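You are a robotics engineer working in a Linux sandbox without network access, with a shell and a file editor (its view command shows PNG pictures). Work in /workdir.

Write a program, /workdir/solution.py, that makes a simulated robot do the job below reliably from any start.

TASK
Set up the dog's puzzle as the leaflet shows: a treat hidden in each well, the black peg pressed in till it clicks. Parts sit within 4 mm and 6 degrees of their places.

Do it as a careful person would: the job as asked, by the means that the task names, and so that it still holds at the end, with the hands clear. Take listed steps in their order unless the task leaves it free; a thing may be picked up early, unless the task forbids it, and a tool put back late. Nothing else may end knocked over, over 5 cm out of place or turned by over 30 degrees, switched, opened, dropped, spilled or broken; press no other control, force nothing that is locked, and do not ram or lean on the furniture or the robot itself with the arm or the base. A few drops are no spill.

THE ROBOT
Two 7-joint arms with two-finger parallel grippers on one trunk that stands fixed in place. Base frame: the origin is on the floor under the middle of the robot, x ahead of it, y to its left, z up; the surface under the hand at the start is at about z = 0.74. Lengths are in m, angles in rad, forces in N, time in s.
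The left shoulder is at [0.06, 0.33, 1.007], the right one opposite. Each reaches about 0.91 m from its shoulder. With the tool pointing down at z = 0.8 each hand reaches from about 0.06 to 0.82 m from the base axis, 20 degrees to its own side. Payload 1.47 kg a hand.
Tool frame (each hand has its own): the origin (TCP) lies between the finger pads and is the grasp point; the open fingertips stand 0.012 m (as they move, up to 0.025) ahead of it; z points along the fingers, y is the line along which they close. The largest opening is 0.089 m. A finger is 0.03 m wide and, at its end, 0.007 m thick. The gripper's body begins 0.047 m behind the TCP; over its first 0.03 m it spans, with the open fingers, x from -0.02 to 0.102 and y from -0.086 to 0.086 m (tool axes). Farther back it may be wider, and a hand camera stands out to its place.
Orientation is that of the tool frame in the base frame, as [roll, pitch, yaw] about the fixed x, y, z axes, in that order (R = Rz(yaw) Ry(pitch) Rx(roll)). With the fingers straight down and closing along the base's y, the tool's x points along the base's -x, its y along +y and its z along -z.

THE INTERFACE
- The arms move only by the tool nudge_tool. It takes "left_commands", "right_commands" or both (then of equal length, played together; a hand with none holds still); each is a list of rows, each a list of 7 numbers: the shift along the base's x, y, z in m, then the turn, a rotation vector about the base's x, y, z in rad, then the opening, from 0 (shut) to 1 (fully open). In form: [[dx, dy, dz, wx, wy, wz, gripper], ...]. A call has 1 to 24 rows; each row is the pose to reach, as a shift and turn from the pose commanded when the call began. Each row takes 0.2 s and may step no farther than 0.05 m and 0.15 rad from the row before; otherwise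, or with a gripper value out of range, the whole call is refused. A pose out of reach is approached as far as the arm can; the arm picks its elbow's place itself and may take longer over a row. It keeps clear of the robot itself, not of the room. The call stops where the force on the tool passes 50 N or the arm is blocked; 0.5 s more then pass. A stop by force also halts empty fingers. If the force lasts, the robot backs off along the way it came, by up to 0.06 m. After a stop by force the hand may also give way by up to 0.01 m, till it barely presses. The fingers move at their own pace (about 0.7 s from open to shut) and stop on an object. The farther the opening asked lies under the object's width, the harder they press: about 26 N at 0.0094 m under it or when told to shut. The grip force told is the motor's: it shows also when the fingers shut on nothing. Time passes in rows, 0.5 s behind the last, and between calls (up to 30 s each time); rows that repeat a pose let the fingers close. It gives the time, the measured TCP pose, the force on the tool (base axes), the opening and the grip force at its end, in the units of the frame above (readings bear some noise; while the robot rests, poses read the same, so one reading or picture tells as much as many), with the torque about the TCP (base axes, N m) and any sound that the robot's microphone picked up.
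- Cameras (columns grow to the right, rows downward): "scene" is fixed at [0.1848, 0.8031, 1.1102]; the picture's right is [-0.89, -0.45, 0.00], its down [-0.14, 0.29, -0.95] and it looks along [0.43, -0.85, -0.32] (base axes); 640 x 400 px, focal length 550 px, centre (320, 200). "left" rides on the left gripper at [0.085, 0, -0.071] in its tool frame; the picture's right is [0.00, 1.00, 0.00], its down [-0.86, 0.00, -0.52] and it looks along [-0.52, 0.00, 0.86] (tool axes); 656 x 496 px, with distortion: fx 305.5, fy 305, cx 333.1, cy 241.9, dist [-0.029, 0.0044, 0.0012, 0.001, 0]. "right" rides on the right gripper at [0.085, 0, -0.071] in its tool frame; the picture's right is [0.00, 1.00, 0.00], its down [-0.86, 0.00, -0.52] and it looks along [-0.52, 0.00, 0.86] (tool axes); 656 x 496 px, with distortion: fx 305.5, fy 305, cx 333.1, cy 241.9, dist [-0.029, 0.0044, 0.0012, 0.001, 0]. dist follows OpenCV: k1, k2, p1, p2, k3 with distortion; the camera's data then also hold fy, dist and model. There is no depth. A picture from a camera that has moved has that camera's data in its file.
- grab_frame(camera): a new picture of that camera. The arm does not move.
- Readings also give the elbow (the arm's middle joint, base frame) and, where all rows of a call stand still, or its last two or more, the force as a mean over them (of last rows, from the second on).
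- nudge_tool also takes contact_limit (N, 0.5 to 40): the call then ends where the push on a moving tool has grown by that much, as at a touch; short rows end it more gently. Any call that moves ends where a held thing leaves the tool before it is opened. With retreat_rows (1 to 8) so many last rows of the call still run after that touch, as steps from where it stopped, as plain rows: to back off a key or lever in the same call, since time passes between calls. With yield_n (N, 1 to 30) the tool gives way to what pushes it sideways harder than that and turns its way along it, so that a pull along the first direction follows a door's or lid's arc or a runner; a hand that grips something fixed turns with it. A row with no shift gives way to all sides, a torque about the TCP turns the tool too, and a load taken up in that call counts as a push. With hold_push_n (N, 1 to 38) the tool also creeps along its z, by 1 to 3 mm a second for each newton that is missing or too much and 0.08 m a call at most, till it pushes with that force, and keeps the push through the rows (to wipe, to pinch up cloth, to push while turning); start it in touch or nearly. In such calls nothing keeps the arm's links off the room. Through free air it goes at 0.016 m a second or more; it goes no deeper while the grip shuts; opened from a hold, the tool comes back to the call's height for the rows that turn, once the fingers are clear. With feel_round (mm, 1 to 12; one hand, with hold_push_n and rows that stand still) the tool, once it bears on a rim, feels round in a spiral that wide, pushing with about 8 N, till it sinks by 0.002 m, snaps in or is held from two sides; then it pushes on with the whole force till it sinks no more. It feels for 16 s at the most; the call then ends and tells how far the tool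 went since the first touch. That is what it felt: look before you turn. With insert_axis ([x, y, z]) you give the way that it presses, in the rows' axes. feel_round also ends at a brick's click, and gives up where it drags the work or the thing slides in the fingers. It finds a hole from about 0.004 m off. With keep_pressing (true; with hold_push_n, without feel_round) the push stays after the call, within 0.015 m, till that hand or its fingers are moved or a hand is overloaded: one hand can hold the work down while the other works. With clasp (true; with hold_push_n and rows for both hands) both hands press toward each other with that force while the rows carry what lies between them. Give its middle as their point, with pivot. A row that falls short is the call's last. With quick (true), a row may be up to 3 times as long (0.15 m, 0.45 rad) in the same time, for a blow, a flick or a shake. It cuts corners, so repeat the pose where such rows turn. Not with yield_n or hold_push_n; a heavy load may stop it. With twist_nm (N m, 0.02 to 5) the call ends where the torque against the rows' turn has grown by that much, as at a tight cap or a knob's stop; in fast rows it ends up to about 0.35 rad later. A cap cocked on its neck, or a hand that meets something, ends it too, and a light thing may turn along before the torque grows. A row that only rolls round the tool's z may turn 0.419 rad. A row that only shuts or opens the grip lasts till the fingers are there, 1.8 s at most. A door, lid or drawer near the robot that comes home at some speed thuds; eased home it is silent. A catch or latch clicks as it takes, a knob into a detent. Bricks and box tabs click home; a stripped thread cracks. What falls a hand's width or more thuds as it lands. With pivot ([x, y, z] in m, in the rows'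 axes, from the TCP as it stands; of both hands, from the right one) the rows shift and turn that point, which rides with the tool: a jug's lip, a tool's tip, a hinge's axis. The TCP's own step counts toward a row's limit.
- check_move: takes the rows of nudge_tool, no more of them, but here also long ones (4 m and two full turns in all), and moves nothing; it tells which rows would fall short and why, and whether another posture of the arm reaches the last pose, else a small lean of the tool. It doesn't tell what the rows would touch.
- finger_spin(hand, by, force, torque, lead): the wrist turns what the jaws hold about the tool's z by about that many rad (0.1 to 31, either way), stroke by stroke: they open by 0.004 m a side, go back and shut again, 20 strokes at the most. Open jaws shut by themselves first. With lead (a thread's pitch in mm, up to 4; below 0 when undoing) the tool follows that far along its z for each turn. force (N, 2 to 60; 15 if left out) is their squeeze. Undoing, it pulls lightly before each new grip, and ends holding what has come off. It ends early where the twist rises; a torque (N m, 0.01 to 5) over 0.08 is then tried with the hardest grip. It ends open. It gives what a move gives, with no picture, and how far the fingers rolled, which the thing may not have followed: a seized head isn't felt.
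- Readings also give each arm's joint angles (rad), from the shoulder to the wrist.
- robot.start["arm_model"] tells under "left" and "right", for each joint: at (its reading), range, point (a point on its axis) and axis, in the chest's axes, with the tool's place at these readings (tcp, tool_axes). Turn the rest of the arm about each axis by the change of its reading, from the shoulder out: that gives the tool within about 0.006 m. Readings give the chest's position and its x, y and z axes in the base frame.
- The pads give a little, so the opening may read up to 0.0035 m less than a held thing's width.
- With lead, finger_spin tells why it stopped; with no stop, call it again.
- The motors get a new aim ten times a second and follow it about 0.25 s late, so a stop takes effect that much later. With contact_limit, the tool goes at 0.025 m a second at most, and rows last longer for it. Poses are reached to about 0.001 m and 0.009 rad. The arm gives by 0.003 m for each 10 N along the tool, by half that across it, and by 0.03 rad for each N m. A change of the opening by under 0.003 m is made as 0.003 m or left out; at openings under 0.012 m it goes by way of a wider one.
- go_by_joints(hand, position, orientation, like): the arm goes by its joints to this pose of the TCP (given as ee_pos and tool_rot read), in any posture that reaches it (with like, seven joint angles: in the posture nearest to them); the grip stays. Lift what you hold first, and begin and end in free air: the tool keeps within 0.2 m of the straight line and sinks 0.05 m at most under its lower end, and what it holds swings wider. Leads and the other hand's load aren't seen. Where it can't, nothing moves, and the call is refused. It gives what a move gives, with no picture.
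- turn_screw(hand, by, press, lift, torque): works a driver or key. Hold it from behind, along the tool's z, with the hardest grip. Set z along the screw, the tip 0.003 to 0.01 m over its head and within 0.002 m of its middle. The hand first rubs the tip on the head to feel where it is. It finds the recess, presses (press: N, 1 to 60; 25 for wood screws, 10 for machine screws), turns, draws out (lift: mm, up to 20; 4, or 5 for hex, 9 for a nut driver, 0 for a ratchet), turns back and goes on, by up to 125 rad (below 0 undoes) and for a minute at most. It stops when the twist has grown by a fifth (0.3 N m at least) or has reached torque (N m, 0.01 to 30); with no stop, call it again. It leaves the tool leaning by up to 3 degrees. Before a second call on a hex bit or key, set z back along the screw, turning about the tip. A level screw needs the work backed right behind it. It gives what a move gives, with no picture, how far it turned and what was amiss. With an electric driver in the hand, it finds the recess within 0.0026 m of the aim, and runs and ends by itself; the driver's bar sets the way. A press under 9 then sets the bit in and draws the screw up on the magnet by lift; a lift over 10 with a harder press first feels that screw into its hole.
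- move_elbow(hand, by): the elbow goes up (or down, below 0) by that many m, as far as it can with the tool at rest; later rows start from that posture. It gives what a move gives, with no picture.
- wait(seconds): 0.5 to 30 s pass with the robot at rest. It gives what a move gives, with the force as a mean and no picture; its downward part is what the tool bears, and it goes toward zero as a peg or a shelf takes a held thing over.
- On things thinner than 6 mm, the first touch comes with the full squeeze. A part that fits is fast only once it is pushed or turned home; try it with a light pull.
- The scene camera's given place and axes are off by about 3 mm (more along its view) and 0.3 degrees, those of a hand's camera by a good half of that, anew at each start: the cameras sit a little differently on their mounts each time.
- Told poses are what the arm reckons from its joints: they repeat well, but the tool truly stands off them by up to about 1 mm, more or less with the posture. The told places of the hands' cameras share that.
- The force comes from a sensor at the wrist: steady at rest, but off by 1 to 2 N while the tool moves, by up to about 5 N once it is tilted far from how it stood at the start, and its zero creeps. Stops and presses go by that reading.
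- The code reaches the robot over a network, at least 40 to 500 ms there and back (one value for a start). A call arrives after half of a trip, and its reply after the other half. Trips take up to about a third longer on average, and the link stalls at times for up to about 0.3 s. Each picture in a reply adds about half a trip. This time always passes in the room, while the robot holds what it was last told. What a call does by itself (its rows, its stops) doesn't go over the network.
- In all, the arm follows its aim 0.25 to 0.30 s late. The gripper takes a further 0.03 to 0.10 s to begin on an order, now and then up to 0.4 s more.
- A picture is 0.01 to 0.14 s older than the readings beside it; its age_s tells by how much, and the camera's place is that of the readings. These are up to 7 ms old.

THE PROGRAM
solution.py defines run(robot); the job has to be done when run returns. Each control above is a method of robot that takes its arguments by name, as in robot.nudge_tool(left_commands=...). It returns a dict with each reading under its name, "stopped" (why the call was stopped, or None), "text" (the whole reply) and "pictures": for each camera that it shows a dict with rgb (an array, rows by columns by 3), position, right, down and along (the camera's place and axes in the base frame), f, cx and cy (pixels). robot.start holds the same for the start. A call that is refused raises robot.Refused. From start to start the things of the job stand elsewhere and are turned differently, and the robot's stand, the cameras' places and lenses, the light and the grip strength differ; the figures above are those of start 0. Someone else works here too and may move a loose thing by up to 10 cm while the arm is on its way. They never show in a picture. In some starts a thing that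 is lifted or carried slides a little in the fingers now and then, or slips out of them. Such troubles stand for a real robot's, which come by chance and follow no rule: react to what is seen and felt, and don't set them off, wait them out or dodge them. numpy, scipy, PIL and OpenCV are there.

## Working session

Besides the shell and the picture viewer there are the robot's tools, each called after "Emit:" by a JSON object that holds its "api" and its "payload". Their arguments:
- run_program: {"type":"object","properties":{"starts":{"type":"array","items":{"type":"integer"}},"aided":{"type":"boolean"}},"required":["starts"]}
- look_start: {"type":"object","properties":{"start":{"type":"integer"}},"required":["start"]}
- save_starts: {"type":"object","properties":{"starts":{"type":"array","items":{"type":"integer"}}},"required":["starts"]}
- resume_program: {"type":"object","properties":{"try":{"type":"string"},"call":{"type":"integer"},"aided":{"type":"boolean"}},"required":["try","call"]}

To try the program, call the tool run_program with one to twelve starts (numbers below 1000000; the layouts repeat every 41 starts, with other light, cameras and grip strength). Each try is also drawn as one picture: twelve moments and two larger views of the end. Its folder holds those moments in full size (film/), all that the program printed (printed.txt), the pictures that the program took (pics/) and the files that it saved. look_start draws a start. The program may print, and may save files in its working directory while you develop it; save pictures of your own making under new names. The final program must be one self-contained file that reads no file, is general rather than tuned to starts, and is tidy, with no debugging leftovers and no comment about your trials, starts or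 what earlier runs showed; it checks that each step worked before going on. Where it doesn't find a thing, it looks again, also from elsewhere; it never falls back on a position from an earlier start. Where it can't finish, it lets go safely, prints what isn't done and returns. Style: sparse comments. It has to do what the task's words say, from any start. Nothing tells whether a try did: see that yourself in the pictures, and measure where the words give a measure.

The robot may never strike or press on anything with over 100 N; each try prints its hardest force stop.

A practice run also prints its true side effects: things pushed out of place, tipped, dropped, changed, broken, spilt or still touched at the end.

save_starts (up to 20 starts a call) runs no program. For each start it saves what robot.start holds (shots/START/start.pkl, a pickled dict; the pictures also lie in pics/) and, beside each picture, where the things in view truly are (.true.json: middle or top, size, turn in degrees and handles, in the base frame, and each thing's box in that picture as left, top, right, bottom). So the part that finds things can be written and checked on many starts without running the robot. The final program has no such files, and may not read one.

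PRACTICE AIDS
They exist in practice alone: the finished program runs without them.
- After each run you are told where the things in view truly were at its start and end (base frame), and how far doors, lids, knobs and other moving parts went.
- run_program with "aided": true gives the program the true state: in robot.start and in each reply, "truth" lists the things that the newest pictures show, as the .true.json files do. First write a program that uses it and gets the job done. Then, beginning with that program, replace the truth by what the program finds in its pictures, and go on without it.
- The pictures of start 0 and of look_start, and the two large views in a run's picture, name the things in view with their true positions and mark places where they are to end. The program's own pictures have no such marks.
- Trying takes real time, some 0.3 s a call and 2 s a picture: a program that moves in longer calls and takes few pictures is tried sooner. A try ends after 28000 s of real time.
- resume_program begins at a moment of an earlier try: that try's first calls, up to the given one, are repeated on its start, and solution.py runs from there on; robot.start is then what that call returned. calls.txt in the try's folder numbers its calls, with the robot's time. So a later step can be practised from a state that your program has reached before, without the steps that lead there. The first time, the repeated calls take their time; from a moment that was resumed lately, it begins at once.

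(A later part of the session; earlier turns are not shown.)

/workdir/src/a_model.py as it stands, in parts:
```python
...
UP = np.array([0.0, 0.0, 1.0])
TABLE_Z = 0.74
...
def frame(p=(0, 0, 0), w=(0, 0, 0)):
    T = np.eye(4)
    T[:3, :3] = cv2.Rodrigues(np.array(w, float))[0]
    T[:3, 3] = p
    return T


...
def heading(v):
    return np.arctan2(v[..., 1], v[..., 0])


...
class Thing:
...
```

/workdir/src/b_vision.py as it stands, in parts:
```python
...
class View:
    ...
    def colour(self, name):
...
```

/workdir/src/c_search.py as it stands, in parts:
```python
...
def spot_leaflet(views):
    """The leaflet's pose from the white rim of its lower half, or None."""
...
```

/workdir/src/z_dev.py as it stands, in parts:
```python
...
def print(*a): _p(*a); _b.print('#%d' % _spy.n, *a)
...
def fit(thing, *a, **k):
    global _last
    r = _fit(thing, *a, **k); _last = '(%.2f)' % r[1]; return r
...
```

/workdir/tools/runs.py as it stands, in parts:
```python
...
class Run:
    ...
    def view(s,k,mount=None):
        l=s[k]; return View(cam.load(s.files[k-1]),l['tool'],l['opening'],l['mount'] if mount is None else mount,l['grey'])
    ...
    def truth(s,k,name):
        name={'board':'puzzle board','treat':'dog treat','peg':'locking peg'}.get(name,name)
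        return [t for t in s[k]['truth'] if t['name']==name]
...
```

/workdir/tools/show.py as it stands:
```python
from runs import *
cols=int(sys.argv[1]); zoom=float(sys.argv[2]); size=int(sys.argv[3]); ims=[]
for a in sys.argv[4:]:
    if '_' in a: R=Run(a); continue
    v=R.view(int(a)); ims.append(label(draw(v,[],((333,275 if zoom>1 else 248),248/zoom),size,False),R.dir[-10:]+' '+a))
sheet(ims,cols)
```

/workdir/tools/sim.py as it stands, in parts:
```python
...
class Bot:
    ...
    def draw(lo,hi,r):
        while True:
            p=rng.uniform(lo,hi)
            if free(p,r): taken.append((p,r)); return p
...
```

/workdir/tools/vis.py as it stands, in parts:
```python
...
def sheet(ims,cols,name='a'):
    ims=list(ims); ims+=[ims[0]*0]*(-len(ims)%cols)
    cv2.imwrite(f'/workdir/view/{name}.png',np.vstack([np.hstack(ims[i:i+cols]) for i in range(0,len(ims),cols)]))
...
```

Emit:
{"api": "run_program", "payload": {"starts": [217,218,219,220,221,222,223,224,226,227,228,232], "aided": true}}

```text
start 217: the program ran to its end; ended at 525 s after 274 calls; force stops 0; side effects: none; picture: runs/031_start217/film.png
truly, at the start (base frame, m): puzzle board middle [0.458, -0.113, 0.763], turned -89.0 degrees; dog treat middle [0.694, 0.222, 0.752], turned -105.0 degrees; dog treat middle [0.694, 0.177, 0.752], turned -98.0 degrees; dog treat middle [0.694, 0.132, 0.752], turned -91.0 degrees; dog treat middle [0.74, 0.222, 0.752], turned -84.0 degrees; dog treat middle [0.74, 0.177, 0.752], turned -77.0 degrees; dog treat middle [0.74, 0.132, 0.752], turned -70.0 degrees; blue lid middle [0.709, 0.035, 0.759], turned 96.0 degrees; red lid middle [0.778, 0.363, 0.759], turned 163.0 degrees; yellow lid middle [0.583, 0.143, 0.759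], turned -122.0 degrees; orange slider middle [0.738, -0.463, 0.757], turned -109.0 degrees; purple slider middle [0.62, -0.134, 0.757], turned -92.0 degrees; green slider middle [0.65, -0.48, 0.757], turned 93.0 degrees; locking peg middle [0.485, -0.466, 0.75], turned -12.0 degrees; cup lid middle [0.597, 0.757, 0.747], turned -90.0 degrees
truly, at the end (base frame, m): puzzle board middle [0.458, -0.113, 0.763], turned -89.0 degrees; blue lid middle [0.41, -0.209, 0.784], turned 65.0 degrees; red lid middle [0.405, -0.019, 0.784], turned 118.0 degrees; yellow lid middle [0.408, -0.114, 0.784], turned -147.0 degrees; orange slider middle [0.501, -0.051, 0.789], turned -89.0 degrees; purple slider middle [0.503, -0.103, 0.789], turned -88.0 degrees; green slider middle [0.501, -0.001, 0.789], turned 91.0 degrees; locking peg middle [0.503, -0.14, 0.773], turned -58.0 degrees; peg block middle [0.707, -0.373, 0.749], turned -90.0 degrees
#274 The puzzle is set up.
#274 real 1198 cpu 49

start 218: the program ran to its end; ended at 589 s after 280 calls; force stops 0; side effects: none; picture: runs/031_start218/film.png
truly, at the start (base frame, m): puzzle board middle [0.603, -0.109, 0.763], turned -88.0 degrees; dog treat middle [0.703, 0.261, 0.752], turned -133.0 degrees; dog treat middle [0.682, 0.221, 0.752], turned -126.0 degrees; dog treat middle [0.661, 0.181, 0.752], turned -119.0 degrees; dog treat middle [0.744, 0.239, 0.752], turned -112.0 degrees; dog treat middle [0.722, 0.199, 0.752], turned -105.0 degrees; dog treat middle [0.701, 0.159, 0.752], turned -98.0 degrees; blue lid middle [0.504, 0.122, 0.759], turned -11.0 degrees; red lid middle [0.569, 0.359, 0.759], turned 71.0 degrees; yellow lid middle [0.487, 0.252, 0.759], turned 131.0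 degrees; orange slider middle [0.773, -0.215, 0.757], turned -159.0 degrees; purple slider middle [0.761, -0.038, 0.757], turned 175.0 degrees; green slider middle [0.535, -0.401, 0.757], turned 172.0 degrees; locking peg middle [0.599, -0.338, 0.75], turned -73.0 degrees; treat dish middle [0.702, 0.21, 0.746], turned -118.0 degrees; peg block middle [0.707, -0.323, 0.749], turned -90.0 degrees
truly, at the end (base frame, m): puzzle board middle [0.603, -0.109, 0.763], turned -88.0 degrees; blue lid middle [0.556, -0.206, 0.784], turned 14.0 degrees; red lid middle [0.549, -0.016, 0.784], turned 36.0 degrees; yellow lid middle [0.552, -0.111, 0.784], turned 95.0 degrees; orange slider middle [0.645, -0.047, 0.789], turned -88.0 degrees; purple slider middle [0.647, -0.097, 0.789], turned -88.0 degrees; green slider middle [0.644, 0.003, 0.789], turned 92.0 degrees; locking peg middle [0.648, -0.135, 0.773], turned -86.0 degrees
#158 Trying again: the peg has shifted
#280 The puzzle is set up.
#280 real 1323 cpu 58

start 219: the program ran to its end; ended at 545 s after 295 calls; force stops 0; side effects: none; picture: runs/031_start219/film.png
truly, at the start (base frame, m): puzzle board middle [0.57, -0.17, 0.763], turned -95.0 degrees; dog treat middle [0.691, 0.186, 0.752], turned -107.0 degrees; dog treat middle [0.69, 0.141, 0.752], turned -100.0 degrees; dog treat middle [0.689, 0.096, 0.752], turned -93.0 degrees; dog treat middle [0.737, 0.185, 0.752], turned -86.0 degrees; dog treat middle [0.736, 0.14, 0.752], turned -79.0 degrees; dog treat middle [0.735, 0.095, 0.752], turned -72.0 degrees; blue lid middle [0.878, 0.178, 0.759], turned 20.0 degrees; red lid middle [0.582, 0.052, 0.759], turned 3.0 degrees; yellow lid middle [0.419, 0.25,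 0.759], turned 168.0 degrees; orange slider middle [0.732, -0.322, 0.757], turned -61.0 degrees; purple slider middle [0.827, -0.436, 0.757], turned 36.0 degrees; green slider middle [0.477, -0.479, 0.757], turned 61.0 degrees; locking peg middle [0.775, -0.115, 0.75], turned 96.0 degrees; cup lid middle [0.597, 0.707, 0.747], turned -90.0 degrees; grounds cup middle [0.587, 0.807, 0.774], turned -90.0 degrees
truly, at the end (base frame, m): puzzle board middle [0.57, -0.17, 0.763], turned -95.0 degrees; blue lid middle [0.512, -0.261, 0.784], turned -52.0 degrees; red lid middle [0.529, -0.07, 0.784], turned -2.0 degrees; yellow lid middle [0.521, -0.165, 0.784], turned 115.0 degrees; orange slider middle [0.621, -0.113, 0.789], turned -95.0 degrees; purple slider middle [0.617, -0.164, 0.789], turned 85.0 degrees; green slider middle [0.625, -0.063, 0.789], turned 85.0 degrees; locking peg middle [0.613, -0.201, 0.773], turned -31.0 degrees; peg block middle [0.707, -0.423, 0.749], turned -90.0 degrees
#129 Trying again: the fingers did not close on the purple slider
#295 The puzzle is set up.
#295 real 1256 cpu 58

start 220: the program ran to its end; ended at 603 s after 300 calls; force stops 0; side effects: none; picture: runs/031_start220/film.png
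truly, at the start (base frame, m): puzzle board middle [0.592, 0.018, 0.763], turned 5.0 degrees; dog treat middle [0.629, 0.3, 0.752], turned -105.0 degrees; dog treat middle [0.629, 0.255, 0.752], turned -98.0 degrees; dog treat middle [0.629, 0.21, 0.752], turned -91.0 degrees; dog treat middle [0.675, 0.3, 0.752], turned -84.0 degrees; dog treat middle [0.675, 0.255, 0.752], turned -77.0 degrees; dog treat middle [0.675, 0.21, 0.752], turned -70.0 degrees; blue lid middle [0.807, 0.305, 0.759], turned -67.0 degrees; red lid middle [0.555, 0.416, 0.759], turned 113.0 degrees; yellow lid middle [0.495, 0.294, 0.759], turned 62.0 degrees; orange slider middle [0.577, -0.149, 0.757], turned 124.0 degrees; purple slider middle [0.701, -0.194, 0.757], turned 107.0 degrees; green slider middle [0.616, -0.328, 0.757], turned 167.0 degrees; locking peg middle [0.477, -0.477, 0.75], turned -179.0 degrees; treat dish middle [0.652, 0.255, 0.746], turned -90.0 degrees; peg block middle [0.707, -0.323, 0.749], turned -90.0 degrees
truly, at the end (base frame, m): puzzle board middle [0.592, 0.018, 0.763], turned 5.0 degrees; blue lid middle [0.691, -0.024, 0.784], turned -85.0 degrees; red lid middle [0.502, -0.04, 0.784], turned 71.0 degrees; yellow lid middle [0.597, -0.032, 0.784], turned 35.0 degrees; orange slider middle [0.53, 0.058, 0.789], turned 5.0 degrees; purple slider middle [0.581, 0.063, 0.789], turned -175.0 degrees; green slider middle [0.479, 0.054, 0.789], turned -175.0 degrees; locking peg middle [0.616, 0.065, 0.773], turned -93.0 degrees; treat dish middle [0.652, 0.255, 0.746], turned -90.0 degrees
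#254 Trying again: the yellow lid is not where it was
#300 The puzzle is set up.
#300 real 1484 cpu 66

start 221: the program ran to its end; ended at 521 s after 279 calls; force stops 0; side effects: none; picture: runs/031_start221/film.png
truly, at the start (base frame, m): puzzle board middle [0.517, -0.078, 0.763], turned -152.0 degrees; dog treat middle [0.67, 0.219, 0.752], turned -96.0 degrees; dog treat middle [0.677, 0.175, 0.752], turned -89.0 degrees; dog treat middle [0.684, 0.13, 0.752], turned -82.0 degrees; dog treat middle [0.716, 0.226, 0.752], turned -75.0 degrees; dog treat middle [0.723, 0.181, 0.752], turned -68.0 degrees; dog treat middle [0.729, 0.137, 0.752], turned -61.0 degrees; blue lid middle [0.758, 0.006, 0.759], turned 17.0 degrees; red lid middle [0.537, 0.138, 0.759], turned 121.0 degrees; yellow lid middle [0.81, 0.216, 0.759], turned 174.0 degrees; orange slider middle [0.787, -0.503, 0.757], turned 14.0 degrees; purple slider middle [0.547, -0.494, 0.757], turned -179.0 degrees; green slider middle [0.363, -0.325, 0.757], turned -116.0 degrees; locking peg middle [0.623, -0.324, 0.75], turned 44.0 degrees; cup lid middle [0.597, 0.757, 0.747], turned -90.0 degrees; peg block middle [0.707, -0.373, 0.749], turned -90.0 degrees
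truly, at the end (base frame, m): puzzle board middle [0.516, -0.078, 0.763], turned -152.0 degrees; blue lid middle [0.409, -0.079, 0.784], turned -38.0 degrees; red lid middle [0.576, 0.011, 0.784], turned 106.0 degrees; yellow lid middle [0.492, -0.034, 0.784], turned 124.0 degrees; orange slider middle [0.591, -0.089, 0.789], turned 29.0 degrees; purple slider middle [0.545, -0.114, 0.789], turned -151.0 degrees; green slider middle [0.636, -0.065, 0.789], turned -152.0 degrees; locking peg middle [0.513, -0.131, 0.773], turned -90.0 degrees; peg block middle [0.707, -0.373, 0.749], turned -90.0 degrees
#154 Trying again: the peg has shifted
#279 The puzzle is set up.
#279 real 1216 cpu 49

start 222: the program ran to its end; ended at 557 s after 283 calls; force stops 0; side effects: none; picture: runs/031_start222/film.png
truly, at the start (base frame, m): puzzle board middle [0.479, -0.097, 0.763], turned -103.0 degrees; dog treat middle [0.629, 0.275, 0.752], turned -80.0 degrees; dog treat middle [0.648, 0.234, 0.752], turned -73.0 degrees; dog treat middle [0.667, 0.193, 0.752], turned -66.0 degrees; dog treat middle [0.671, 0.294, 0.752], turned -59.0 degrees; dog treat middle [0.69, 0.253, 0.752], turned -52.0 degrees; dog treat middle [0.709, 0.212, 0.752], turned -45.0 degrees; blue lid middle [0.667, 0.057, 0.759], turned 180.0 degrees; red lid middle [0.528, 0.179, 0.759], turned 61.0 degrees; yellow lid middle [0.433, 0.357, 0.759], turned 63.0 degrees; orange slider middle [0.804, -0.472, 0.757], turned -176.0 degrees; purple slider middle [0.874, -0.227, 0.757], turned 86.0 degrees; green slider middle [0.713, -0.403, 0.757], turned -172.0 degrees; locking peg middle [0.657, -0.122, 0.75], turned 60.0 degrees; treat dish middle [0.669, 0.244,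 0.746], turned -65.0 degrees; peg block middle [0.707, -0.323, 0.749], turned -90.0 degrees
truly, at the end (base frame, m): puzzle board middle [0.479, -0.097, 0.763], turned -104.0 degrees; blue lid middle [0.408, -0.177, 0.784], turned 149.0 degrees; red lid middle [0.453, 0.008, 0.784], turned 31.0 degrees; yellow lid middle [0.43, -0.085, 0.784], turned 17.0 degrees; orange slider middle [0.536, -0.05, 0.789], turned -104.0 degrees; purple slider middle [0.524, -0.099, 0.789], turned -103.0 degrees; green slider middle [0.549, 0.0, 0.789], turned -103.0 degrees; locking peg middle [0.516, -0.135, 0.773], turned -128.0 degrees
#283 The puzzle is set up.
#283 real 1240 cpu 58

start 223: the program ran to its end; ended at 531 s after 275 calls; force stops 0; side effects: none; picture: runs/031_start223/film.png
truly, at the start (base frame, m): puzzle board middle [0.573, -0.019, 0.763], turned 21.0 degrees; dog treat middle [0.686, 0.279, 0.752], turned -113.0 degrees; dog treat middle [0.679, 0.235, 0.752], turned -106.0 degrees; dog treat middle [0.673, 0.19, 0.752], turned -99.0 degrees; dog treat middle [0.731, 0.273, 0.752], turned -92.0 degrees; dog treat middle [0.725, 0.228, 0.752], turned -85.0 degrees; dog treat middle [0.718, 0.183, 0.752], turned -78.0 degrees; blue lid middle [0.528, 0.232, 0.759], turned 64.0 degrees; red lid middle [0.893, 0.313, 0.759], turned -158.0 degrees; yellow lid middle [0.743, 0.383, 0.759], turned 121.0 degrees; orange slider middle [0.809, -0.251, 0.757], turned -70.0 degrees; purple slider middle [0.624, -0.33, 0.757], turned 5.0 degrees; green slider middle [0.603, -0.485, 0.757], turned -123.0 degrees; locking peg middle [0.703, -0.208, 0.75], turned 44.0 degrees; treat dish middle [0.702, 0.231, 0.746], turned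 -98.0 degrees; peg block middle [0.707, -0.323, 0.749], turned -90.0 degrees
truly, at the end (base frame, m): puzzle board middle [0.573, -0.019, 0.763], turned 21.0 degrees; blue lid middle [0.679, -0.031, 0.784], turned 59.0 degrees; red lid middle [0.503, -0.099, 0.784], turned 132.0 degrees; yellow lid middle [0.591, -0.066, 0.784], turned 76.0 degrees; orange slider middle [0.501, 0.002, 0.789], turned 21.0 degrees; purple slider middle [0.548, 0.02, 0.789], turned 21.0 degrees; green slider middle [0.454, -0.017, 0.789], turned -159.0 degrees; locking peg middle [0.582, 0.033, 0.773], turned 83.0 degrees; peg block middle [0.707, -0.323, 0.749], turned -90.0 degrees
#38 Trying again: the treat slipped out of the fingers
#275 The puzzle is set up.
#275 real 1263 cpu 55

start 224: the program ran to its end; ended at 569 s after 276 calls; force stops 0; side effects: none; picture: runs/031_start224/film.png
truly, at the start (base frame, m): puzzle board middle [0.582, 0.003, 0.763], turned -21.0 degrees; dog treat middle [0.64, 0.285, 0.752], turned -84.0 degrees; dog treat middle [0.656, 0.243, 0.752], turned -77.0 degrees; dog treat middle [0.673, 0.201, 0.752], turned -70.0 degrees; dog treat middle [0.683, 0.302, 0.752], turned -63.0 degrees; dog treat middle [0.699, 0.26, 0.752], turned -56.0 degrees; dog treat middle [0.716, 0.218, 0.752], turned -49.0 degrees; blue lid middle [0.525, 0.204, 0.759], turned -92.0 degrees; red lid middle [0.546, 0.323, 0.759], turned -136.0 degrees; yellow lid middle [0.908, 0.279, 0.759], turned 8.0 degrees; orange slider middle [0.675, -0.392, 0.757], turned 67.0 degrees; purple slider middle [0.477, -0.288, 0.757], turned 63.0 degrees; green slider middle [0.518, -0.388, 0.757], turned -134.0 degrees; locking peg middle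 [0.605, -0.184, 0.75], turned 7.0 degrees; peg block middle [0.707, -0.273, 0.749], turned -90.0 degrees; cup lid middle [0.597, 0.857, 0.747], turned -90.0 degrees
truly, at the end (base frame, m): puzzle board middle [0.582, 0.003, 0.763], turned -21.0 degrees; blue lid middle [0.653, -0.077, 0.784], turned -132.0 degrees; red lid middle [0.475, -0.009, 0.784], turned -177.0 degrees; yellow lid middle [0.564, -0.044, 0.784], turned 37.0 degrees; orange slider middle [0.544, 0.066, 0.789], turned 158.0 degrees; purple slider middle [0.592, 0.048, 0.789], turned 157.0 degrees; green slider middle [0.497, 0.085, 0.789], turned 159.0 degrees; locking peg middle [0.624, 0.035, 0.773], turned -86.0 degrees
#74 Trying again: the green slider is not where it was
#157 Trying again: the peg has shifted
#276 The puzzle is set up.
#276 real 1293 cpu 51

start 226: the program ran to its end; ended at 548 s after 282 calls; force stops 0; side effects: none; picture: runs/031_start226/film.png
truly, at the start (base frame, m): puzzle board middle [0.503, -0.055, 0.763], turned -51.0 degrees; dog treat middle [0.728, 0.266, 0.752], turned -81.0 degrees; dog treat middle [0.746, 0.225, 0.752], turned -74.0 degrees; dog treat middle [0.764, 0.184, 0.752], turned -67.0 degrees; dog treat middle [0.77, 0.285, 0.752], turned -60.0 degrees; dog treat middle [0.788, 0.244, 0.752], turned -53.0 degrees; dog treat middle [0.806, 0.202, 0.752], turned -46.0 degrees; blue lid middle [0.494, 0.185, 0.759], turned -127.0 degrees; red lid middle [0.643, 0.297, 0.759], turned -3.0 degrees; yellow lid middle [0.646, 0.408, 0.759], turned -74.0 degrees; orange slider middle [0.739, -0.104, 0.757], turned -29.0 degrees; purple slider middle [0.652, -0.52, 0.757], turned 165.0 degrees; green slider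 middle [0.55, -0.497, 0.757], turned 120.0 degrees; locking peg middle [0.54, -0.372, 0.75], turned 17.0 degrees; treat dish middle [0.767, 0.234, 0.746], turned -66.0 degrees; peg block middle [0.707, -0.323, 0.749], turned -90.0 degrees
truly, at the end (base frame, m): puzzle board middle [0.503, -0.055, 0.763], turned -51.0 degrees; blue lid middle [0.524, -0.16, 0.784], turned -160.0 degrees; red lid middle [0.404, -0.012, 0.784], turned -48.0 degrees; yellow lid middle [0.464, -0.086, 0.784], turned -133.0 degrees; orange slider middle [0.501, 0.019, 0.789], turned -51.0 degrees; purple slider middle [0.532, -0.021, 0.789], turned 129.0 degrees; green slider middle [0.468, 0.059, 0.789], turned 129.0 degrees; locking peg middle [0.555, -0.048, 0.773], turned -83.0 degrees
#207 Trying again: the treat is not where it was
#282 The puzzle is set up.
#282 real 1226 cpu 51

start 227: the program ran to its end; ended at 635 s after 324 calls; force stops 0; side effects: none; picture: runs/031_start227/film.png
truly, at the start (base frame, m): puzzle board middle [0.59, -0.056, 0.763], turned -91.0 degrees; dog treat middle [0.625, 0.264, 0.752], turned -98.0 degrees; dog treat middle [0.631, 0.219, 0.752], turned -91.0 degrees; dog treat middle [0.637, 0.175, 0.752], turned -84.0 degrees; dog treat middle [0.671, 0.27, 0.752], turned -77.0 degrees; dog treat middle [0.676, 0.225, 0.752], turned -70.0 degrees; dog treat middle [0.682, 0.181, 0.752], turned -63.0 degrees; blue lid middle [0.652, 0.383, 0.759], turned -26.0 degrees; red lid middle [0.777, 0.305, 0.759], turned -149.0 degrees; yellow lid middle [0.765, 0.124, 0.759], turned -130.0 degrees; orange slider middle [0.5, -0.281, 0.757], turned -101.0 degrees; purple slider middle [0.622, -0.304, 0.757],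 turned 87.0 degrees; green slider middle [0.611, -0.444, 0.757], turned 33.0 degrees; locking peg middle [0.698, -0.261, 0.75], turned 55.0 degrees; treat dish middle [0.654, 0.222, 0.746], turned -83.0 degrees
truly, at the end (base frame, m): puzzle board middle [0.59, -0.056, 0.763], turned -91.0 degrees; blue lid middle [0.538, -0.15, 0.784], turned -85.0 degrees; red lid middle [0.542, 0.04, 0.784], turned -178.0 degrees; yellow lid middle [0.54, -0.055, 0.784], turned -145.0 degrees; orange slider middle [0.636, 0.004, 0.789], turned -91.0 degrees; purple slider middle [0.636, -0.047, 0.789], turned 89.0 degrees; green slider middle [0.638, 0.054, 0.789], turned 89.0 degrees; locking peg middle [0.634, -0.085, 0.773], turned -42.0 degrees
#73 Trying again: the green slider is not where it was
#180 Trying again: the peg has turned in the fingers
#324 The puzzle is set up.
#324 real 1429 cpu 65

start 228: the program ran to its end; ended at 536 s after 288 calls; force stops 0; side effects: none; picture: runs/031_start228/film.png
truly, at the start (base frame, m): puzzle board middle [0.49, -0.1, 0.763], turned -30.0 degrees; dog treat middle [0.657, 0.238, 0.752], turned -98.0 degrees; dog treat middle [0.662, 0.193, 0.752], turned -91.0 degrees; dog treat middle [0.668, 0.148, 0.752], turned -84.0 degrees; dog treat middle [0.703, 0.243, 0.752], turned -77.0 degrees; dog treat middle [0.708, 0.198, 0.752], turned -70.0 degrees; dog treat middle [0.713, 0.154, 0.752], turned -63.0 degrees; blue lid middle [0.719, -0.114, 0.759], turned 52.0 degrees; red lid middle [0.845, 0.206, 0.759], turned 39.0 degrees; yellow lid middle [0.426, 0.175, 0.759], turned 144.0 degrees; orange slider middle [0.799, -0.491, 0.757], turned -36.0 degrees; purple slider middle [0.634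, -0.305, 0.757], turned -94.0 degrees; green slider middle [0.517, -0.515, 0.757], turned -103.0 degrees; locking peg middle [0.77, -0.306, 0.75], turned -111.0 degrees; cup lid middle [0.597, 0.757, 0.747], turned -90.0 degrees
truly, at the end (base frame, m): puzzle board middle [0.49, -0.1, 0.763], turned -30.0 degrees; blue lid middle [0.547, -0.191, 0.784], turned 54.0 degrees; red lid middle [0.383, -0.096, 0.784], turned -86.0 degrees; yellow lid middle [0.465, -0.143, 0.784], turned 114.0 degrees; orange slider middle [0.461, -0.031, 0.789], turned -30.0 degrees; purple slider middle [0.505, -0.057, 0.789], turned -30.0 degrees; green slider middle [0.417, -0.006, 0.789], turned -30.0 degrees; locking peg middle [0.536, -0.075, 0.773], turned -121.0 degrees; peg block middle [0.707, -0.373, 0.749], turned -90.0 degrees
#288 The puzzle is set up.
#288 real 1285 cpu 49

start 232: the program ran to its end; ended at 481 s after 260 calls; force stops 0; side effects: none; picture: runs/031_start232/film.png
truly, at the start (base frame, m): puzzle board middle [0.569, -0.118, 0.763], turned 87.0 degrees; dog treat middle [0.644, 0.242, 0.752], turned -94.0 degrees; dog treat middle [0.652, 0.198, 0.752], turned -87.0 degrees; dog treat middle [0.661, 0.153, 0.752], turned -80.0 degrees; dog treat middle [0.689, 0.251, 0.752], turned -73.0 degrees; dog treat middle [0.698, 0.206, 0.752], turned -66.0 degrees; dog treat middle [0.706, 0.162, 0.752], turned -59.0 degrees; blue lid middle [0.7, 0.38, 0.759], turned 83.0 degrees; red lid middle [0.619, 0.429, 0.759], turned -26.0 degrees; yellow lid middle [0.468, 0.335, 0.759], turned -102.0 degrees; orange slider middle [0.558, -0.334, 0.757], turned 45.0 degrees; purple slider middle [0.73, -0.173, 0.757], turned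 77.0 degrees; green slider middle [0.678, -0.47, 0.757], turned 120.0 degrees; locking peg middle [0.722, 0.035, 0.75], turned 100.0 degrees; peg block middle [0.707, -0.323, 0.749], turned -90.0 degrees
truly, at the end (base frame, m): puzzle board middle [0.569, -0.118, 0.763], turned 87.0 degrees; blue lid middle [0.624, -0.025, 0.784], turned 53.0 degrees; red lid middle [0.615, -0.216, 0.784], turned -140.0 degrees; yellow lid middle [0.62, -0.121, 0.784], turned -172.0 degrees; orange slider middle [0.521, -0.176, 0.789], turned 88.0 degrees; purple slider middle [0.523, -0.125, 0.789], turned 88.0 degrees; green slider middle [0.52, -0.226, 0.789], turned 87.0 degrees; locking peg middle [0.525, -0.088, 0.773], turned 85.0 degrees
#260 The puzzle is set up.
#260 real 1128 cpu 49
```

```bash
cd /workdir/tools; cat bystanders.py | head -30; python bystanders.py '031_*'; grep -B14 -A3 "Trying again" ../runs/031_start219/log.txt | cut -c1-200; grep -B14 -A25 "Trying again: the peg" ../runs/031_start227/log.txt | cut -c1-200
```

```text
from runs import *
for d in sorted(glob.glob('/workdir/runs/'+sys.argv[1])):
    if not os.path.exists(d+'/looks.pkl'): continue
    R=Run(os.path.basename(d)); seen={}
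    for k,l in enumerate(R.L,1):
        for t in l['truth'] or []: seen.setdefault(t['name'],[]).append((k,*t['centre'],t['yaw'],t['tilt']))
    out=[]
    for n,s in seen.items():
        if any(w in n for w in ('slider','lid','dog treat','locking')) and 'cup' not in n: continue
        s=np.array(s); dd=norm(s[:,1:4]-s[0,1:4])*1000
        if dd.max()>1.5 or 'leaf' in n: out.append('%s %.0fmm%s last %d/%d'%(n,dd.max(),' at look %d'%s[np.argmax(dd>1.5),0] if dd.max()>1.5 else '',s[-1,0],len(R.L)))
    print(os.path.basename(d),'; '.join(out))
031_start217 leaflet 0mm last 50/58
031_start218 leaflet 0mm last 58/60
031_start219 leaflet 0mm last 65/65
031_start220 leaflet 0mm last 65/67
031_start221 leaflet 0mm last 59/59
031_start222 leaflet 0mm last 56/61
031_start223 leaflet 0mm last 59/59
031_start224 leaflet 22mm at look 55 last 61/63
031_start226 leaflet 0mm last 61/63
031_start227 leaflet 0mm last 69/72
031_start228 leaflet 0mm last 55/60
031_start232 leaflet 0mm last 57/57
#120 t223 r shift<slide {'contact_limit': 6} [ 620.4 -114.6  815.1] F [-1.1, -1.0, 0.2] op 20.7/28  
#121 t224 r grip<release  [ 620.4 -114.6  815.1] F [-0.4, -0.3, 0.5] op 27.9/0  
#122 t226 r rise<release  [ 620.5 -114.4  875.1] F [-0.4, -0.4, 0.2] op 27.9/0  
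#123 t229 r view_of<check_slider  [ 611.1 -162.4  851. ] F [-0.2, -0.7, 0.1] op 88.7/0  
#124 LOOK 28 right view_of<check_slider
    track_board (0.97) {0.98} board [ 571.03 -170.42  763.13] yaw -94.9 lean 0.0 | err [ 1.03 -0.42  0.13] yaw -95.0 tilt 0
    sight True [0.94] orange slider [ 621.07 -113.36  789.11] yaw -94.9 lean 0.0 | err [ 0.07 -0.36  0.11] yaw -95.0 tilt 0
    plan right purple slider cost 2.00 [ 0.83 -0.44  0.79  0.26  0.35  0.  ]
#125 t233 r take<bring  [ 828.2 -436.7  835.4] F [-0.3, -0.7, 0.6] op 42.0/0  
#126 LOOK 29 right take<bring
    sight True [0.98] purple slider [ 826.17 -436.42  756.3 ] yaw 36.0 lean 0.0 | err [-0.83 -0.42 -0.7 ] yaw 36.0 tilt 0
#127 t235 r take<bring  [ 828.  -436.7  806.3] F [-0.7, -0.5, 0.2] op 42.0/0  
#128 t237 r take<bring {'contact_limit': 4} [ 827.5 -436.3  784.8] F [-0.8, -0.2, 0.6] op 42.0/0  
#129 t238 r grip<take  [ 827.4 -436.1  784.6] F [-0.4, -0.3, 0.6] op 0.0/23  
Trying again: the fingers did not close on the purple slider
#130 t241 r rise<back_off  [ 827.2 -436.2  860.1] F [-0.6, -0.7, -0.4] op 0.0/23  
#131 t242 r view_of<locate  [ 781.8 -452.7  901.5] F [-0.4, -0.7, 0.5] op 88.7/0  
#132 LOOK 30 right view_of<locate
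    plan None peg cost inf None
    plan right peg cost 4.99 [ 0.69 -0.25  0.76 -0.6   0.    0.  ]
#172 t344 r take<bring  [ 690.5 -255.5  814.2] F [0.0, 0.7, 0.0] op 66.0/0  [ 0.46  0.78 -0.47  1.45  0.38  1.    0.5 ]
#173 LOOK 40 right take<bring
    sight True [0.87] peg [ 697.73 -261.04  748.83] yaw -124.6 lean 82.5 | err [-0.27 -0.04 -1.17] yaw 55.0 tilt 82
#174 t346 r take<bring  [ 688.8 -254.4  786.8] F [-0.5, 0.2, -0.3] op 66.0/0  
#175 t348 r take<bring {'contact_limit': 4} [ 688.8 -254.8  765. ] F [-0.1, 0.4, 0.1] op 66.0/0  
#176 t350 r grip<take  [ 688.8 -254.8  765.1] F [-0.1, 0.4, 0.0] op 52.8/28  
#177 t352 r bring<lock {'contact_limit': 8} [ 689.1 -254.4  795.5] F [-0.1, 0.4, -0.2] op 52.8/27  
#178 LOOK 41 right bring<lock
    sight_load (0.67) grip [10.98 -0.17 15.86] axis [ 0.    0.99 -0.13] peg [ 698.29 -260.47  779.66] yaw -123.6 lean 82.7 | err [ 0.29 -0.47 -1.34] yaw 55.0 tilt 85
#179 t355 r hover<set_down  [ 529.1 -300.1  800.6] F [0.0, 0.5, 0.2] op 52.8/27  [ 0.53  0.3  -0.46  2.23  0.21  0.65 -0.09]
#180 LOOK 42 right hover<set_down
    sight_load FAILED (0.69) [0.42]
Trying again: the peg has turned in the fingers
#181 t358 r hover<set_down  [ 529.5 -326.2  798.9] F [0.1, 0.6, 0.0] op 52.8/27  [ 0.48  0.3  -0.47  2.24  0.22  0.65 -0.15]
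#182 LOOK 43 right hover<set_down
    sight_load (0.72) grip [11.68 -0.57 13.8 ] axis [ 0.02  0.99 -0.14] peg [ 541.18 -325.69  785.09] yaw -158.0 lean 81.8 | err [1.18 0.31 0.09] yaw 89.0 tilt 84
#183 t360 r set_down<back_off  [ 528.6 -326.2  771.2] F [-0.3, 0.3, -0.1] op 52.8/28  
#184 t362 r set_down<back_off {'contact_limit': 4} [ 529.  -326.1  765.1] F [-0.3, 0.2, 0.3] op 52.8/28 {'stopped': 'stopped in row 6 (right hand): the force on the tool changed by as much as was aske
#185 t363 r grip<set_down  [ 529.  -326.1  765.1] F [-0.3, 0.4, 0.1] op 52.8/27  
#186 t364 r grip<release  [ 528.9 -326.1  765.1] F [-0.2, 0.2, -0.2] op 59.6/0  
#187 t366 r rise<release  [ 528.6 -326.3  825.1] F [0.1, 0.2, -0.3] op 59.6/0  [ 0.48  0.24 -0.48  2.23  0.16  0.71 -0.11]
#188 t368 r rise<back_off  [ 528.6 -326.6  860.2] F [-0.2, 0.6, -0.1] op 59.6/0  [ 0.5   0.16 -0.5   2.2   0.1   0.8  -0.06]
#189 t370 r view_of<locate  [ 499.3 -303.3  901.4] F [-0.2, 0.3, 0.1] op 88.4/0  
#190 LOOK 44 right view_of<locate
#191 t374 r view_of<examine  [ 544.6 -354.4  861.1] F [-0.1, 0.6, -0.2] op 88.4/0  
#192 LOOK 45 right view_of<examine
#193 t378 r view_of<examine  [ 511.4 -332.4  861.2] F [0.0, 0.5, 0.2] op 88.4/0  
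#194 LOOK 46 right view_of<examine
#195 t382 r view_of<examine  [ 545.  -309.4  861. ] F [-0.1, 0.2, 0.2] op 88.4/0  
#196 LOOK 47 right view_of<examine
    examine True [0.72] peg [ 537.33 -325.43  749.02] yaw -92.4 lean 82.5 | err [ 0.33 -0.43 -0.98] yaw 152.0 tilt 82
    plan right peg cost 4.34 [ 0.54 -0.35  0.77  1.53  0.74  0.  ]
#197 t387 r take<bring  [ 536.2 -351.4  820.7] F [-0.2, 0.4, 0.4] op 38.4/0  
#198 LOOK 48 right take<bring
    sight True [0.73] peg [ 537.51 -325.38  748.36] yaw -92.8 lean 82.5 | err [ 0.51 -0.38 -1.64] yaw 152.0 tilt 82
#199 t389 r take<bring  [ 536.1 -351.2  792.8] F [-0.1, 0.6, 0.0] op 38.4/0  
#200 t391 r take<bring {'contact_limit': 4} [ 536.1 -351.1  770.2] F [-0.4, 0.4, 0.3] op 38.4/0  
#201 t393 r grip<take  [ 536.1 -351.1  770.2] F [-0.4, 0.7, 0.0] op 24.0/28  
```

View /workdir/view/a.png

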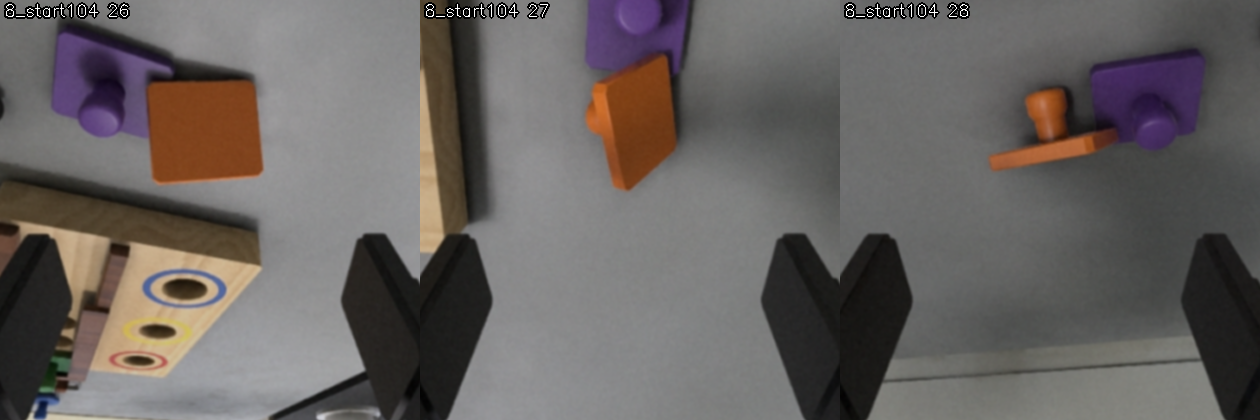

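```bash
cd /workdir/tools; python - <<'E'
from runs import *
R=Run('031_start224')
last=None
for k in range(1,len(R.L)+1):
    t=R.truth(k,'leaflet')
    if t and t!=last: print(k,R[k]['chain'],t); last=t
T=dict(R[50]['things'])['leaflet']; print(T[:3,3],np.degrees(heading(T[:3,0])))
E
grep -A32 "LOOK 53 " ../runs/031_start224/log.txt | cut -c1-200; python show.py 3 1 420 031_start224 53 54 55 56 57 58
```

```text
1 view_of<find_board [{'name': 'leaflet', 'centre': [0.907, -0.053, 0.873], 'size': [0.42, 0.193, 0.265], 'yaw': -80.0, 'tilt': 0, 'foot_top_z': [0.74, 1.005]}]
55 take<bring [{'name': 'leaflet', 'centre': [0.925, -0.04, 0.873], 'size': [0.42, 0.193, 0.265], 'yaw': -86.0, 'tilt': 0, 'foot_top_z': [0.74, 1.005]}]
[ 0.96 -0.1   0.74] 14.906275549126574
#232 LOOK 53 left hover<set_down
    sight_load (0.97) grip [-3.06  1.24 11.68] axis [ 0.18 -0.02 -0.98] blue lid [653.55 -79.77 817.46] yaw -40.9 lean 1.2 | err [-0.45 -0.77 -1.54] yaw -132.0 tilt 1
    track_board (0.78) {0.85} board [582.93   2.89 763.88] yaw -21.2 lean 0.0 | err [ 0.93 -0.11  0.88] yaw -21.0 tilt 0
#233 t472 l set_down<bring  [653.7 -77.  822.3] F [0.1, -0.3, 0.1] op 20.4/28  
#234 t474 l set_down<bring {'contact_limit': 4} [653.8 -77.  810.7] F [-1.0, -1.6, 0.4] op 20.4/28  
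#235 t476 l grip<release  [654.1 -76.7 810.9] F [0.3, -0.4, 0.1] op 27.1/0  
#236 t478 l rise<release  [654.2 -77.1 870.9] F [0.4, -0.4, 0.0] op 27.1/0  
#237 LOOK 54 left cover<next_step
    track_board (0.82) {0.88} board [582.85   3.5  763.14] yaw -21.3 lean 0.0 | err [0.85 0.5  0.14] yaw -21.0 tilt 0
    lid_shows True blue lid [653.24 -77.56 784.63] yaw -21.3 lean 0.0 | err [ 0.24 -0.56  0.63] yaw -132.0 tilt 0
    plan left yellow lid cost 3.87 [0.9  0.27 0.78 0.52 0.84 0.  ]
#238 t483 l take<bring  [895.  271.  834.1] F [0.2, -0.5, 0.5] op 43.9/0  
#239 LOOK 55 left take<bring
    sight True [0.98] yellow lid [907.79 278.35 758.52] yaw -0.1 lean 0.0 | err [-0.21 -0.65 -0.48] yaw 8.0 tilt 0
#240 t485 l take<bring  [893.4 269.8 805.4] F [0.3, -0.4, 0.2] op 43.9/0  
#241 t488 l take<bring {'contact_limit': 4} [893.2 269.9 783.3] F [0.4, -0.2, 0.3] op 43.9/0  
#242 t489 l grip<take  [893.2 269.9 783.5] F [0.4, -0.2, 0.8] op 20.8/27  
#243 t491 l bring<cover {'contact_limit': 8} [893.7 269.5 813.5] F [0.5, -0.4, 0.0] op 20.8/28  
#244 t496 l hover<set_down  [556.4 -57.7 842.7] F [0.5, -0.3, 0.1] op 20.8/28  [ 1.24  1.04 -0.57  1.1  -0.3   1.39  1.99]
#245 LOOK 56 left hover<set_down
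    sight_load (1.00) grip [ 2.89  0.39 20.27] axis [ 0.74 -0.01 -0.67] yellow lid [565.32 -43.13 817.84] yaw 29.6 lean 0.3 | err [ 0.32 -0.13 -1.16] yaw 37.0 tilt 0
    track_board (0.94) {0.96} board [582.33   2.64 763.  ] yaw -21.2 lean 0.0 | err [ 0.33 -0.36  0.  ] yaw -21.0 tilt 0
#246 t498 l set_down<bring  [555.2 -58.5 820.2] F [0.6, -0.4, 0.2] op 20.8/28  [ 1.23  1.07 -0.56  1.1  -0.29  1.36  2.01]
#247 t501 l set_down<bring {'contact_limit': 4} [555.5 -59.  809.7] F [0.4, -0.1, 0.6] op 20.8/28  [ 1.23  1.1  -0.56  1.09 -0.29  1.37  2.02]
#248 t502 l grip<release  [555.7 -59.  809.5] F [0.6, -0.4, 0.3] op 27.6/0  [ 1.23  1.1  -0.56  1.08 -0.29  1.37  2.02]
#249 t504 l rise<release  [555.6 -58.8 869.9] F [0.3, -0.4, 0.1] op 27.6/0  [ 1.24  1.02 -0.57  1.07 -0.31  1.45  1.97]
#250 LOOK 57 left cover<next_step
    track_board (0.95) {0.94} board [582.52   2.66 763.27] yaw -21.2 lean 0.0 | err [ 0.52 -0.34  0.27] yaw -21.0 tilt 0
    lid_shows True yellow lid [564.43 -43.96 784.75] yaw -21.2 lean 0.0 | err [0.43 0.04 0.75] yaw 37.0 tilt 0
    plan left red lid cost 0.93 [0.55 0.32 0.79 1.83 0.   0.  ]
#251 t510 l take<bring  [546.4 324.4 835.8] F [0.2, -0.1, 0.0] op 43.7/0  [ 0.66  0.3  -0.67  2.15  0.26  0.78  1.66]
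#252 LOOK 58 left take<bring
    sight True [0.97] red lid [545.99 321.72 758.16] yaw -0.7 lean 0.0 | err [-0.01 -1.28 -0.84] yaw -136.0 tilt 0
```

View /workdir/view/a.png

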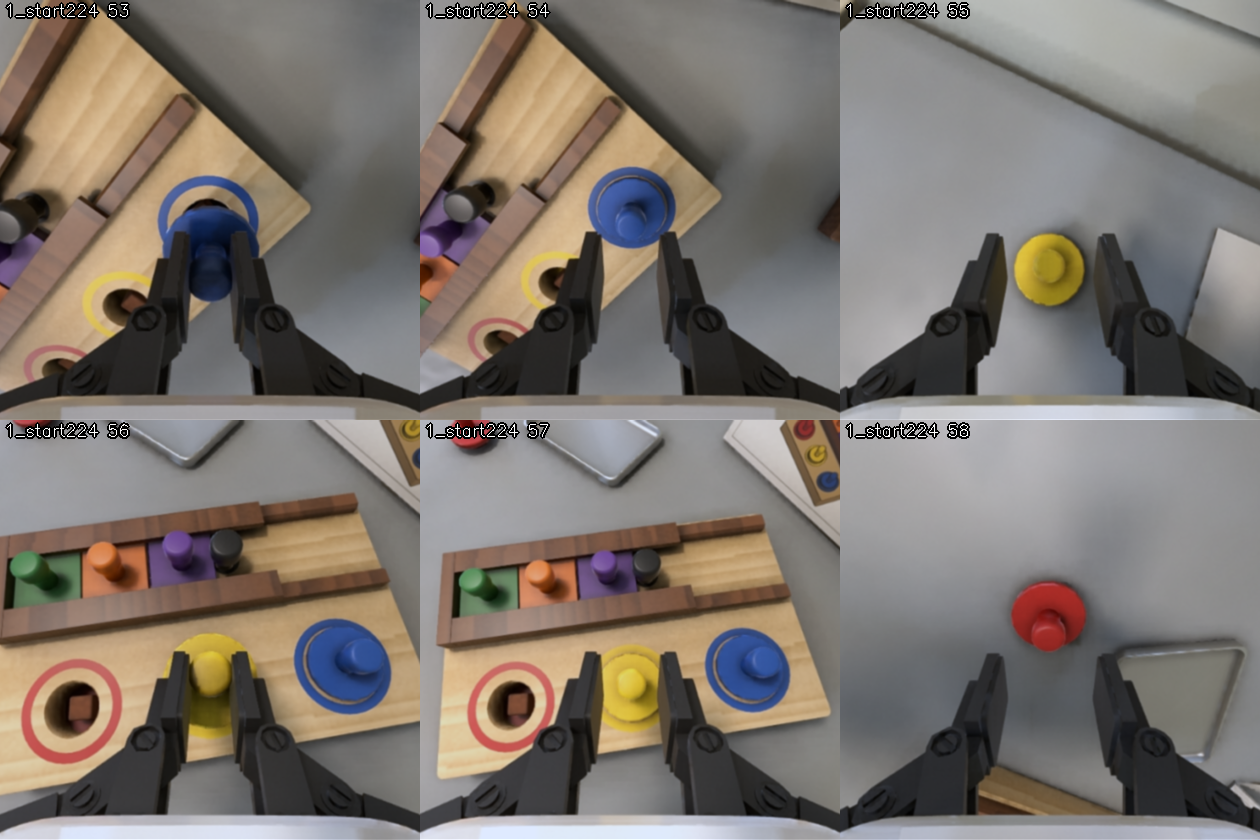

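```bash
cd /workdir/tools; cat > t43.py <<'E'
from runs import *
for d in sorted(glob.glob('/workdir/runs/0[23]*')):
    if not os.path.exists(d+'/looks.pkl') or int(os.path.basename(d)[:3]) in (25,26,30): continue
    R=Run(os.path.basename(d))
    ts=[t for k in range(1,14) if R[k]['truth'] for t in R.truth(k,'leaflet')]
    if not ts: print(d[-12:],'no truth'); continue
    t=ts[0]; yaw=np.radians(t['yaw']+90); foot=np.array(t['centre'][:2])-.0965*np.array([np.cos(yaw),np.sin(yaw)])
    out=[]
    for k in (1,20):
        T=dict(R[k]['things']).get('leaflet')
        out.append('None' if T is None else '%s %.0f'%(((T[:2,3]-foot)*1000).round(),np.degrees(heading(T[:3,0])-yaw)))
    print(os.path.basename(d),foot.round(3),t['yaw']+90,out)
E
python t43.py
```

```text
020_start41 [ 0.83 -0.05] 2.0 ['[5. 0.] 1', '[ 7. -2.] 0']
020_start45 [ 0.85 -0.16] 0.0 ['[ 1. -4.] 0', '[1. 0.] 0']
020_start48 [ 0.82 -0.09] 1.0 ['[ 9. -2.] -1', '[ 8. -3.] 0']
020_start55 [ 0.84 -0.1 ] -2.0 ['[27. -5.] 2', '[-0. -1.] 0']
020_start59 [0.79 0.05] -2.0 ['[6. 2.] -1', '[5. 1.] 0']
020_start60 [ 0.81 -0.07] 10.0 ['[ 7. 10.] -1', '[1. 1.] -0']
021_start42 [ 0.84 -0.02] 1.0 ['[0. 6.] -1', '[1. 2.] 0']
021_start43 [ 0.84 -0.04] 2.0 ['[16.  3.] -5', '[ 2. -1.] 0']
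021_start44 [ 0.84 -0.05] -2.0 ['[9. 7.] -1', '[ 8. -1.] -0']
021_start59 [0.79 0.05] -2.0 ['[6. 2.] -1', '[5. 1.] 0']
022_start46 [0.8  0.04] 2.0 ['[8. 4.] -2', '[6. 1.] -0']
022_start47 [0.84 0.05] 0.0 ['[18. 10.] -3', '[1. 1.] -0']
022_start49 [ 0.84 -0.03] 0.0 ['[5. 9.] -3', '[3. 1.] -1']
022_start50 [ 0.82 -0.06] 2.0 ['[8. 8.] -2', '[1. 2.] 0']
022_start51 [ 0.84 -0.07] 1.0 ['[ 21. -10.] 2', '[ 2. -0.] 0']
022_start52 [ 0.84 -0.05] 1.0 ['[ 7. -1.] -1', '[ 1. -0.] 1']
022_start53 [ 0.82 -0.15] 4.0 ['[12.  8.] -4', '[ 2. -3.] -0']
022_start54 [0.84 0.01] -3.0 ['[11. -1.] 0', '[ 5. -1.] -0']
024_start20 [ 0.81 -0.16] 5.0 ['[ 26. -10.] 4', '[2. 0.] 1']
024_start24 [ 0.82 -0.07] -2.0 ['[ 14. 165.] -1', '[ 2. 12.] 0']
024_start25 [ 0.83 -0.09] 3.0 ['[27. -5.] 0', '[18. -3.] 0']
024_start26 [ 0.83 -0.01] -2.0 ['[15.  7.] -4', '[5. 1.] -2']
027_start103 [ 0.83 -0.12] 0.0 ['[15. -5.] -3', '[ 8. -4.] -1']
027_start105 [ 0.84 -0.07] 2.0 ['[7. 3.] -5', '[ 0. -1.] 0']
027_start107 [ 0.83 -0.09] 3.0 ['[27. -5.] -3', '[ 7. -1.] -1']
027_start20 [ 0.81 -0.16] 5.0 ['[ 26. -10.] 4', '[2. 0.] 1']
027_start24 [ 0.82 -0.07] -2.0 ['[ 14. 165.] -1', '[ 1. 12.] 0']
027_start61 [ 0.81 -0.16] 5.0 ['[19.  0.] -2', '[6. 2.] -0']
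027_start65 [ 0.82 -0.07] -2.0 ['[7. 5.] -1', '[1. 0.] -0']
027_start70 [ 0.83 -0.04] 0.0 ['[14.  0.] 0', '[ 2. -3.] -0']
028_start104 [ 0.83 -0.06] 0.0 ['[18. -7.] 3', '[ 7. -4.] 1']
028_start108 [ 0.83 -0.01] -2.0 ['[15.  7.] -4', '[5. 2.] -1']
028_start109 [ 0.82 -0.07] -6.0 ['[16.  3.] 6', '[ 7. -2.] 1']
028_start110 [ 0.8  -0.04] -6.0 ['[14.  6.] -3', '[ 4. -4.] -0']
028_start143 [ 0.81 -0.16] 5.0 ['[19.  0.] -2', '[7. 2.] -1']
028_start147 [ 0.82 -0.07] -2.0 ['[14. -5.] -4', '[ 1. -2.] -1']
028_start45 [ 0.85 -0.16] 0.0 ['[ 1. -4.] 0', '[1. 0.] 0']
028_start61 [ 0.81 -0.16] 5.0 ['[19.  0.] -2', '[6. 2.] -0']
029_start104 [ 0.83 -0.06] 0.0 ['[18. -7.] 3', '[ 7. -4.] 1']
029_start108 [ 0.83 -0.01] -2.0 ['[15.  7.] -4', '[2. 2.] -0']
029_start147 [ 0.82 -0.07] -2.0 ['[14. -5.] -4', '[ 1. -2.] -1']
029_start151 [ 0.8  -0.04] -6.0 ['[ 7. -3.] 0', '[ 7. -2.] -0']
029_start89 [ 0.82 -0.09] 1.0 ['[23. -2.] 2', '[ 8. -3.] 1']
029_start96 [ 0.84 -0.1 ] -2.0 ['[6. 5.] -1', '[3. 0.] 0']
031_start217 [ 0.82 -0.15] 4.0 ['[ 26. -12.] 2', '[ 1. -1.] -0']
031_start218 [0.84 0.01] -3.0 ['[11.  9.] -3', '[6. 1.] -0']
031_start219 [ 0.84 -0.1 ] -2.0 ['[13. -5.] 2', '[ 3. -3.] 1']
031_start220 [ 0.82 -0.1 ] 4.0 ['[9. 3.] -1', '[ 0. -0.] -0']
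031_start221 [ 0.83 -0.13] 1.0 ['[ 17. 164.] -4', '[ 2. -1.] 1']
031_start222 [0.79 0.07] -1.0 ['[5. 7.] -2', '[0. 1.] 0']
031_start223 [0.79 0.05] -2.0 ['[6. 2.] -1', '[ 6. -1.] -0']
031_start224 [ 0.81 -0.07] 10.0 ['[21. -0.] -1', '[153. -32.] 5']
031_start226 [ 0.83 -0.12] 0.0 ['[15. -5.] -3', '[2. 0.] -1']
031_start227 [ 0.83 -0.06] 0.0 ['[11.  3.] -3', '[ 6. -2.] -0']
031_start228 [ 0.84 -0.07] 2.0 ['[21.  3.] 1', '[ 1. -2.] 0']
031_start232 [ 0.82 -0.07] -6.0 ['[9. 3.] -3', '[ 5. -2.] -1']
```

```bash
cd /workdir/tools; grep -n "LOOK" ../runs/031_start224/log.txt | head -14; cat > t44.py <<'E'
from runs import *
def survey_views(name):
    R=Run(name); ks=[k for k in range(1,22) if R[k]['chain'].startswith('view_of<survey')]
    vs=[R.view(k) for k in ks]
    st=[]
    for side in ('left','right'):
        l=[R[k] for k in range(1,ks[0]+1) if R[k]['side']==side]
        mount=[R[k]['mount'] for k in range(ks[0],len(R.L)+1) if R[k]['side']==side][0]
        st.append(view(R.dir+'/pics/000_%s'%side,grey=l[0]['grey'] if l else None,mount=mount))
    t=[t for k in range(1,14) for t in R.truth(k,'leaflet')][0]; yaw=np.radians(t['yaw']+90); foot=np.array(t['centre'][:2])-.0965*np.array([np.cos(yaw),np.sin(yaw)])
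    return R,st+vs,frame((*foot,TABLE_Z),UP*yaw)
if __name__=='__main__':
    R,vs,true=survey_views(sys.argv[1]); L=Thing('leaflet','leaflet','paper')
    T=spot_leaflet(vs); print(T[:3,3],true[:3,3]); F=fit(L,T,vs,(0.02,0.02,0,0,0,0.05)); print(F[0][:3,3],F[1], fit(L,true,vs,(0.02,0.02,0,0,0,0.05))[1])
    ims=[draw(v,[(L,F[0]),(L,true)],((333,248),333),420,False) for v in vs]
    ims+=[cv2.cvtColor(cv2.warpAffine((v.colour('paper')*255).astype(np.uint8),np.array([[.63,0,0],[0,.63,54]]),(420,420)),cv2.COLOR_GRAY2BGR) for v in vs]
    sheet(ims,len(vs))
E
python t44.py 031_start224
```

```text
6:#6 LOOK 1 right view_of<find_board
9:#8 LOOK 2 right view_of<calibrate
11:#10 LOOK 3 right view_of<calibrate
13:#12 LOOK 4 right view_of<calibrate
15:#14 LOOK 5 right view_of<calibrate
21:#18 LOOK 6 left view_of<calibrate
23:#20 LOOK 7 left view_of<calibrate
25:#22 LOOK 8 left view_of<calibrate
27:#24 LOOK 9 left view_of<calibrate
31:#26 LOOK 10 left view_of<survey
33:#28 LOOK 11 left view_of<survey
53:#30 LOOK 12 left take<bring
60:#36 LOOK 13 left hover<set_down
68:#42 LOOK 14 left view_of<check_well
[ 0.83 -0.07  0.74] [ 0.81 -0.07  0.74]
[ 0.82 -0.07  0.74] 0.6068702290076335 0.6045627376425855
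```

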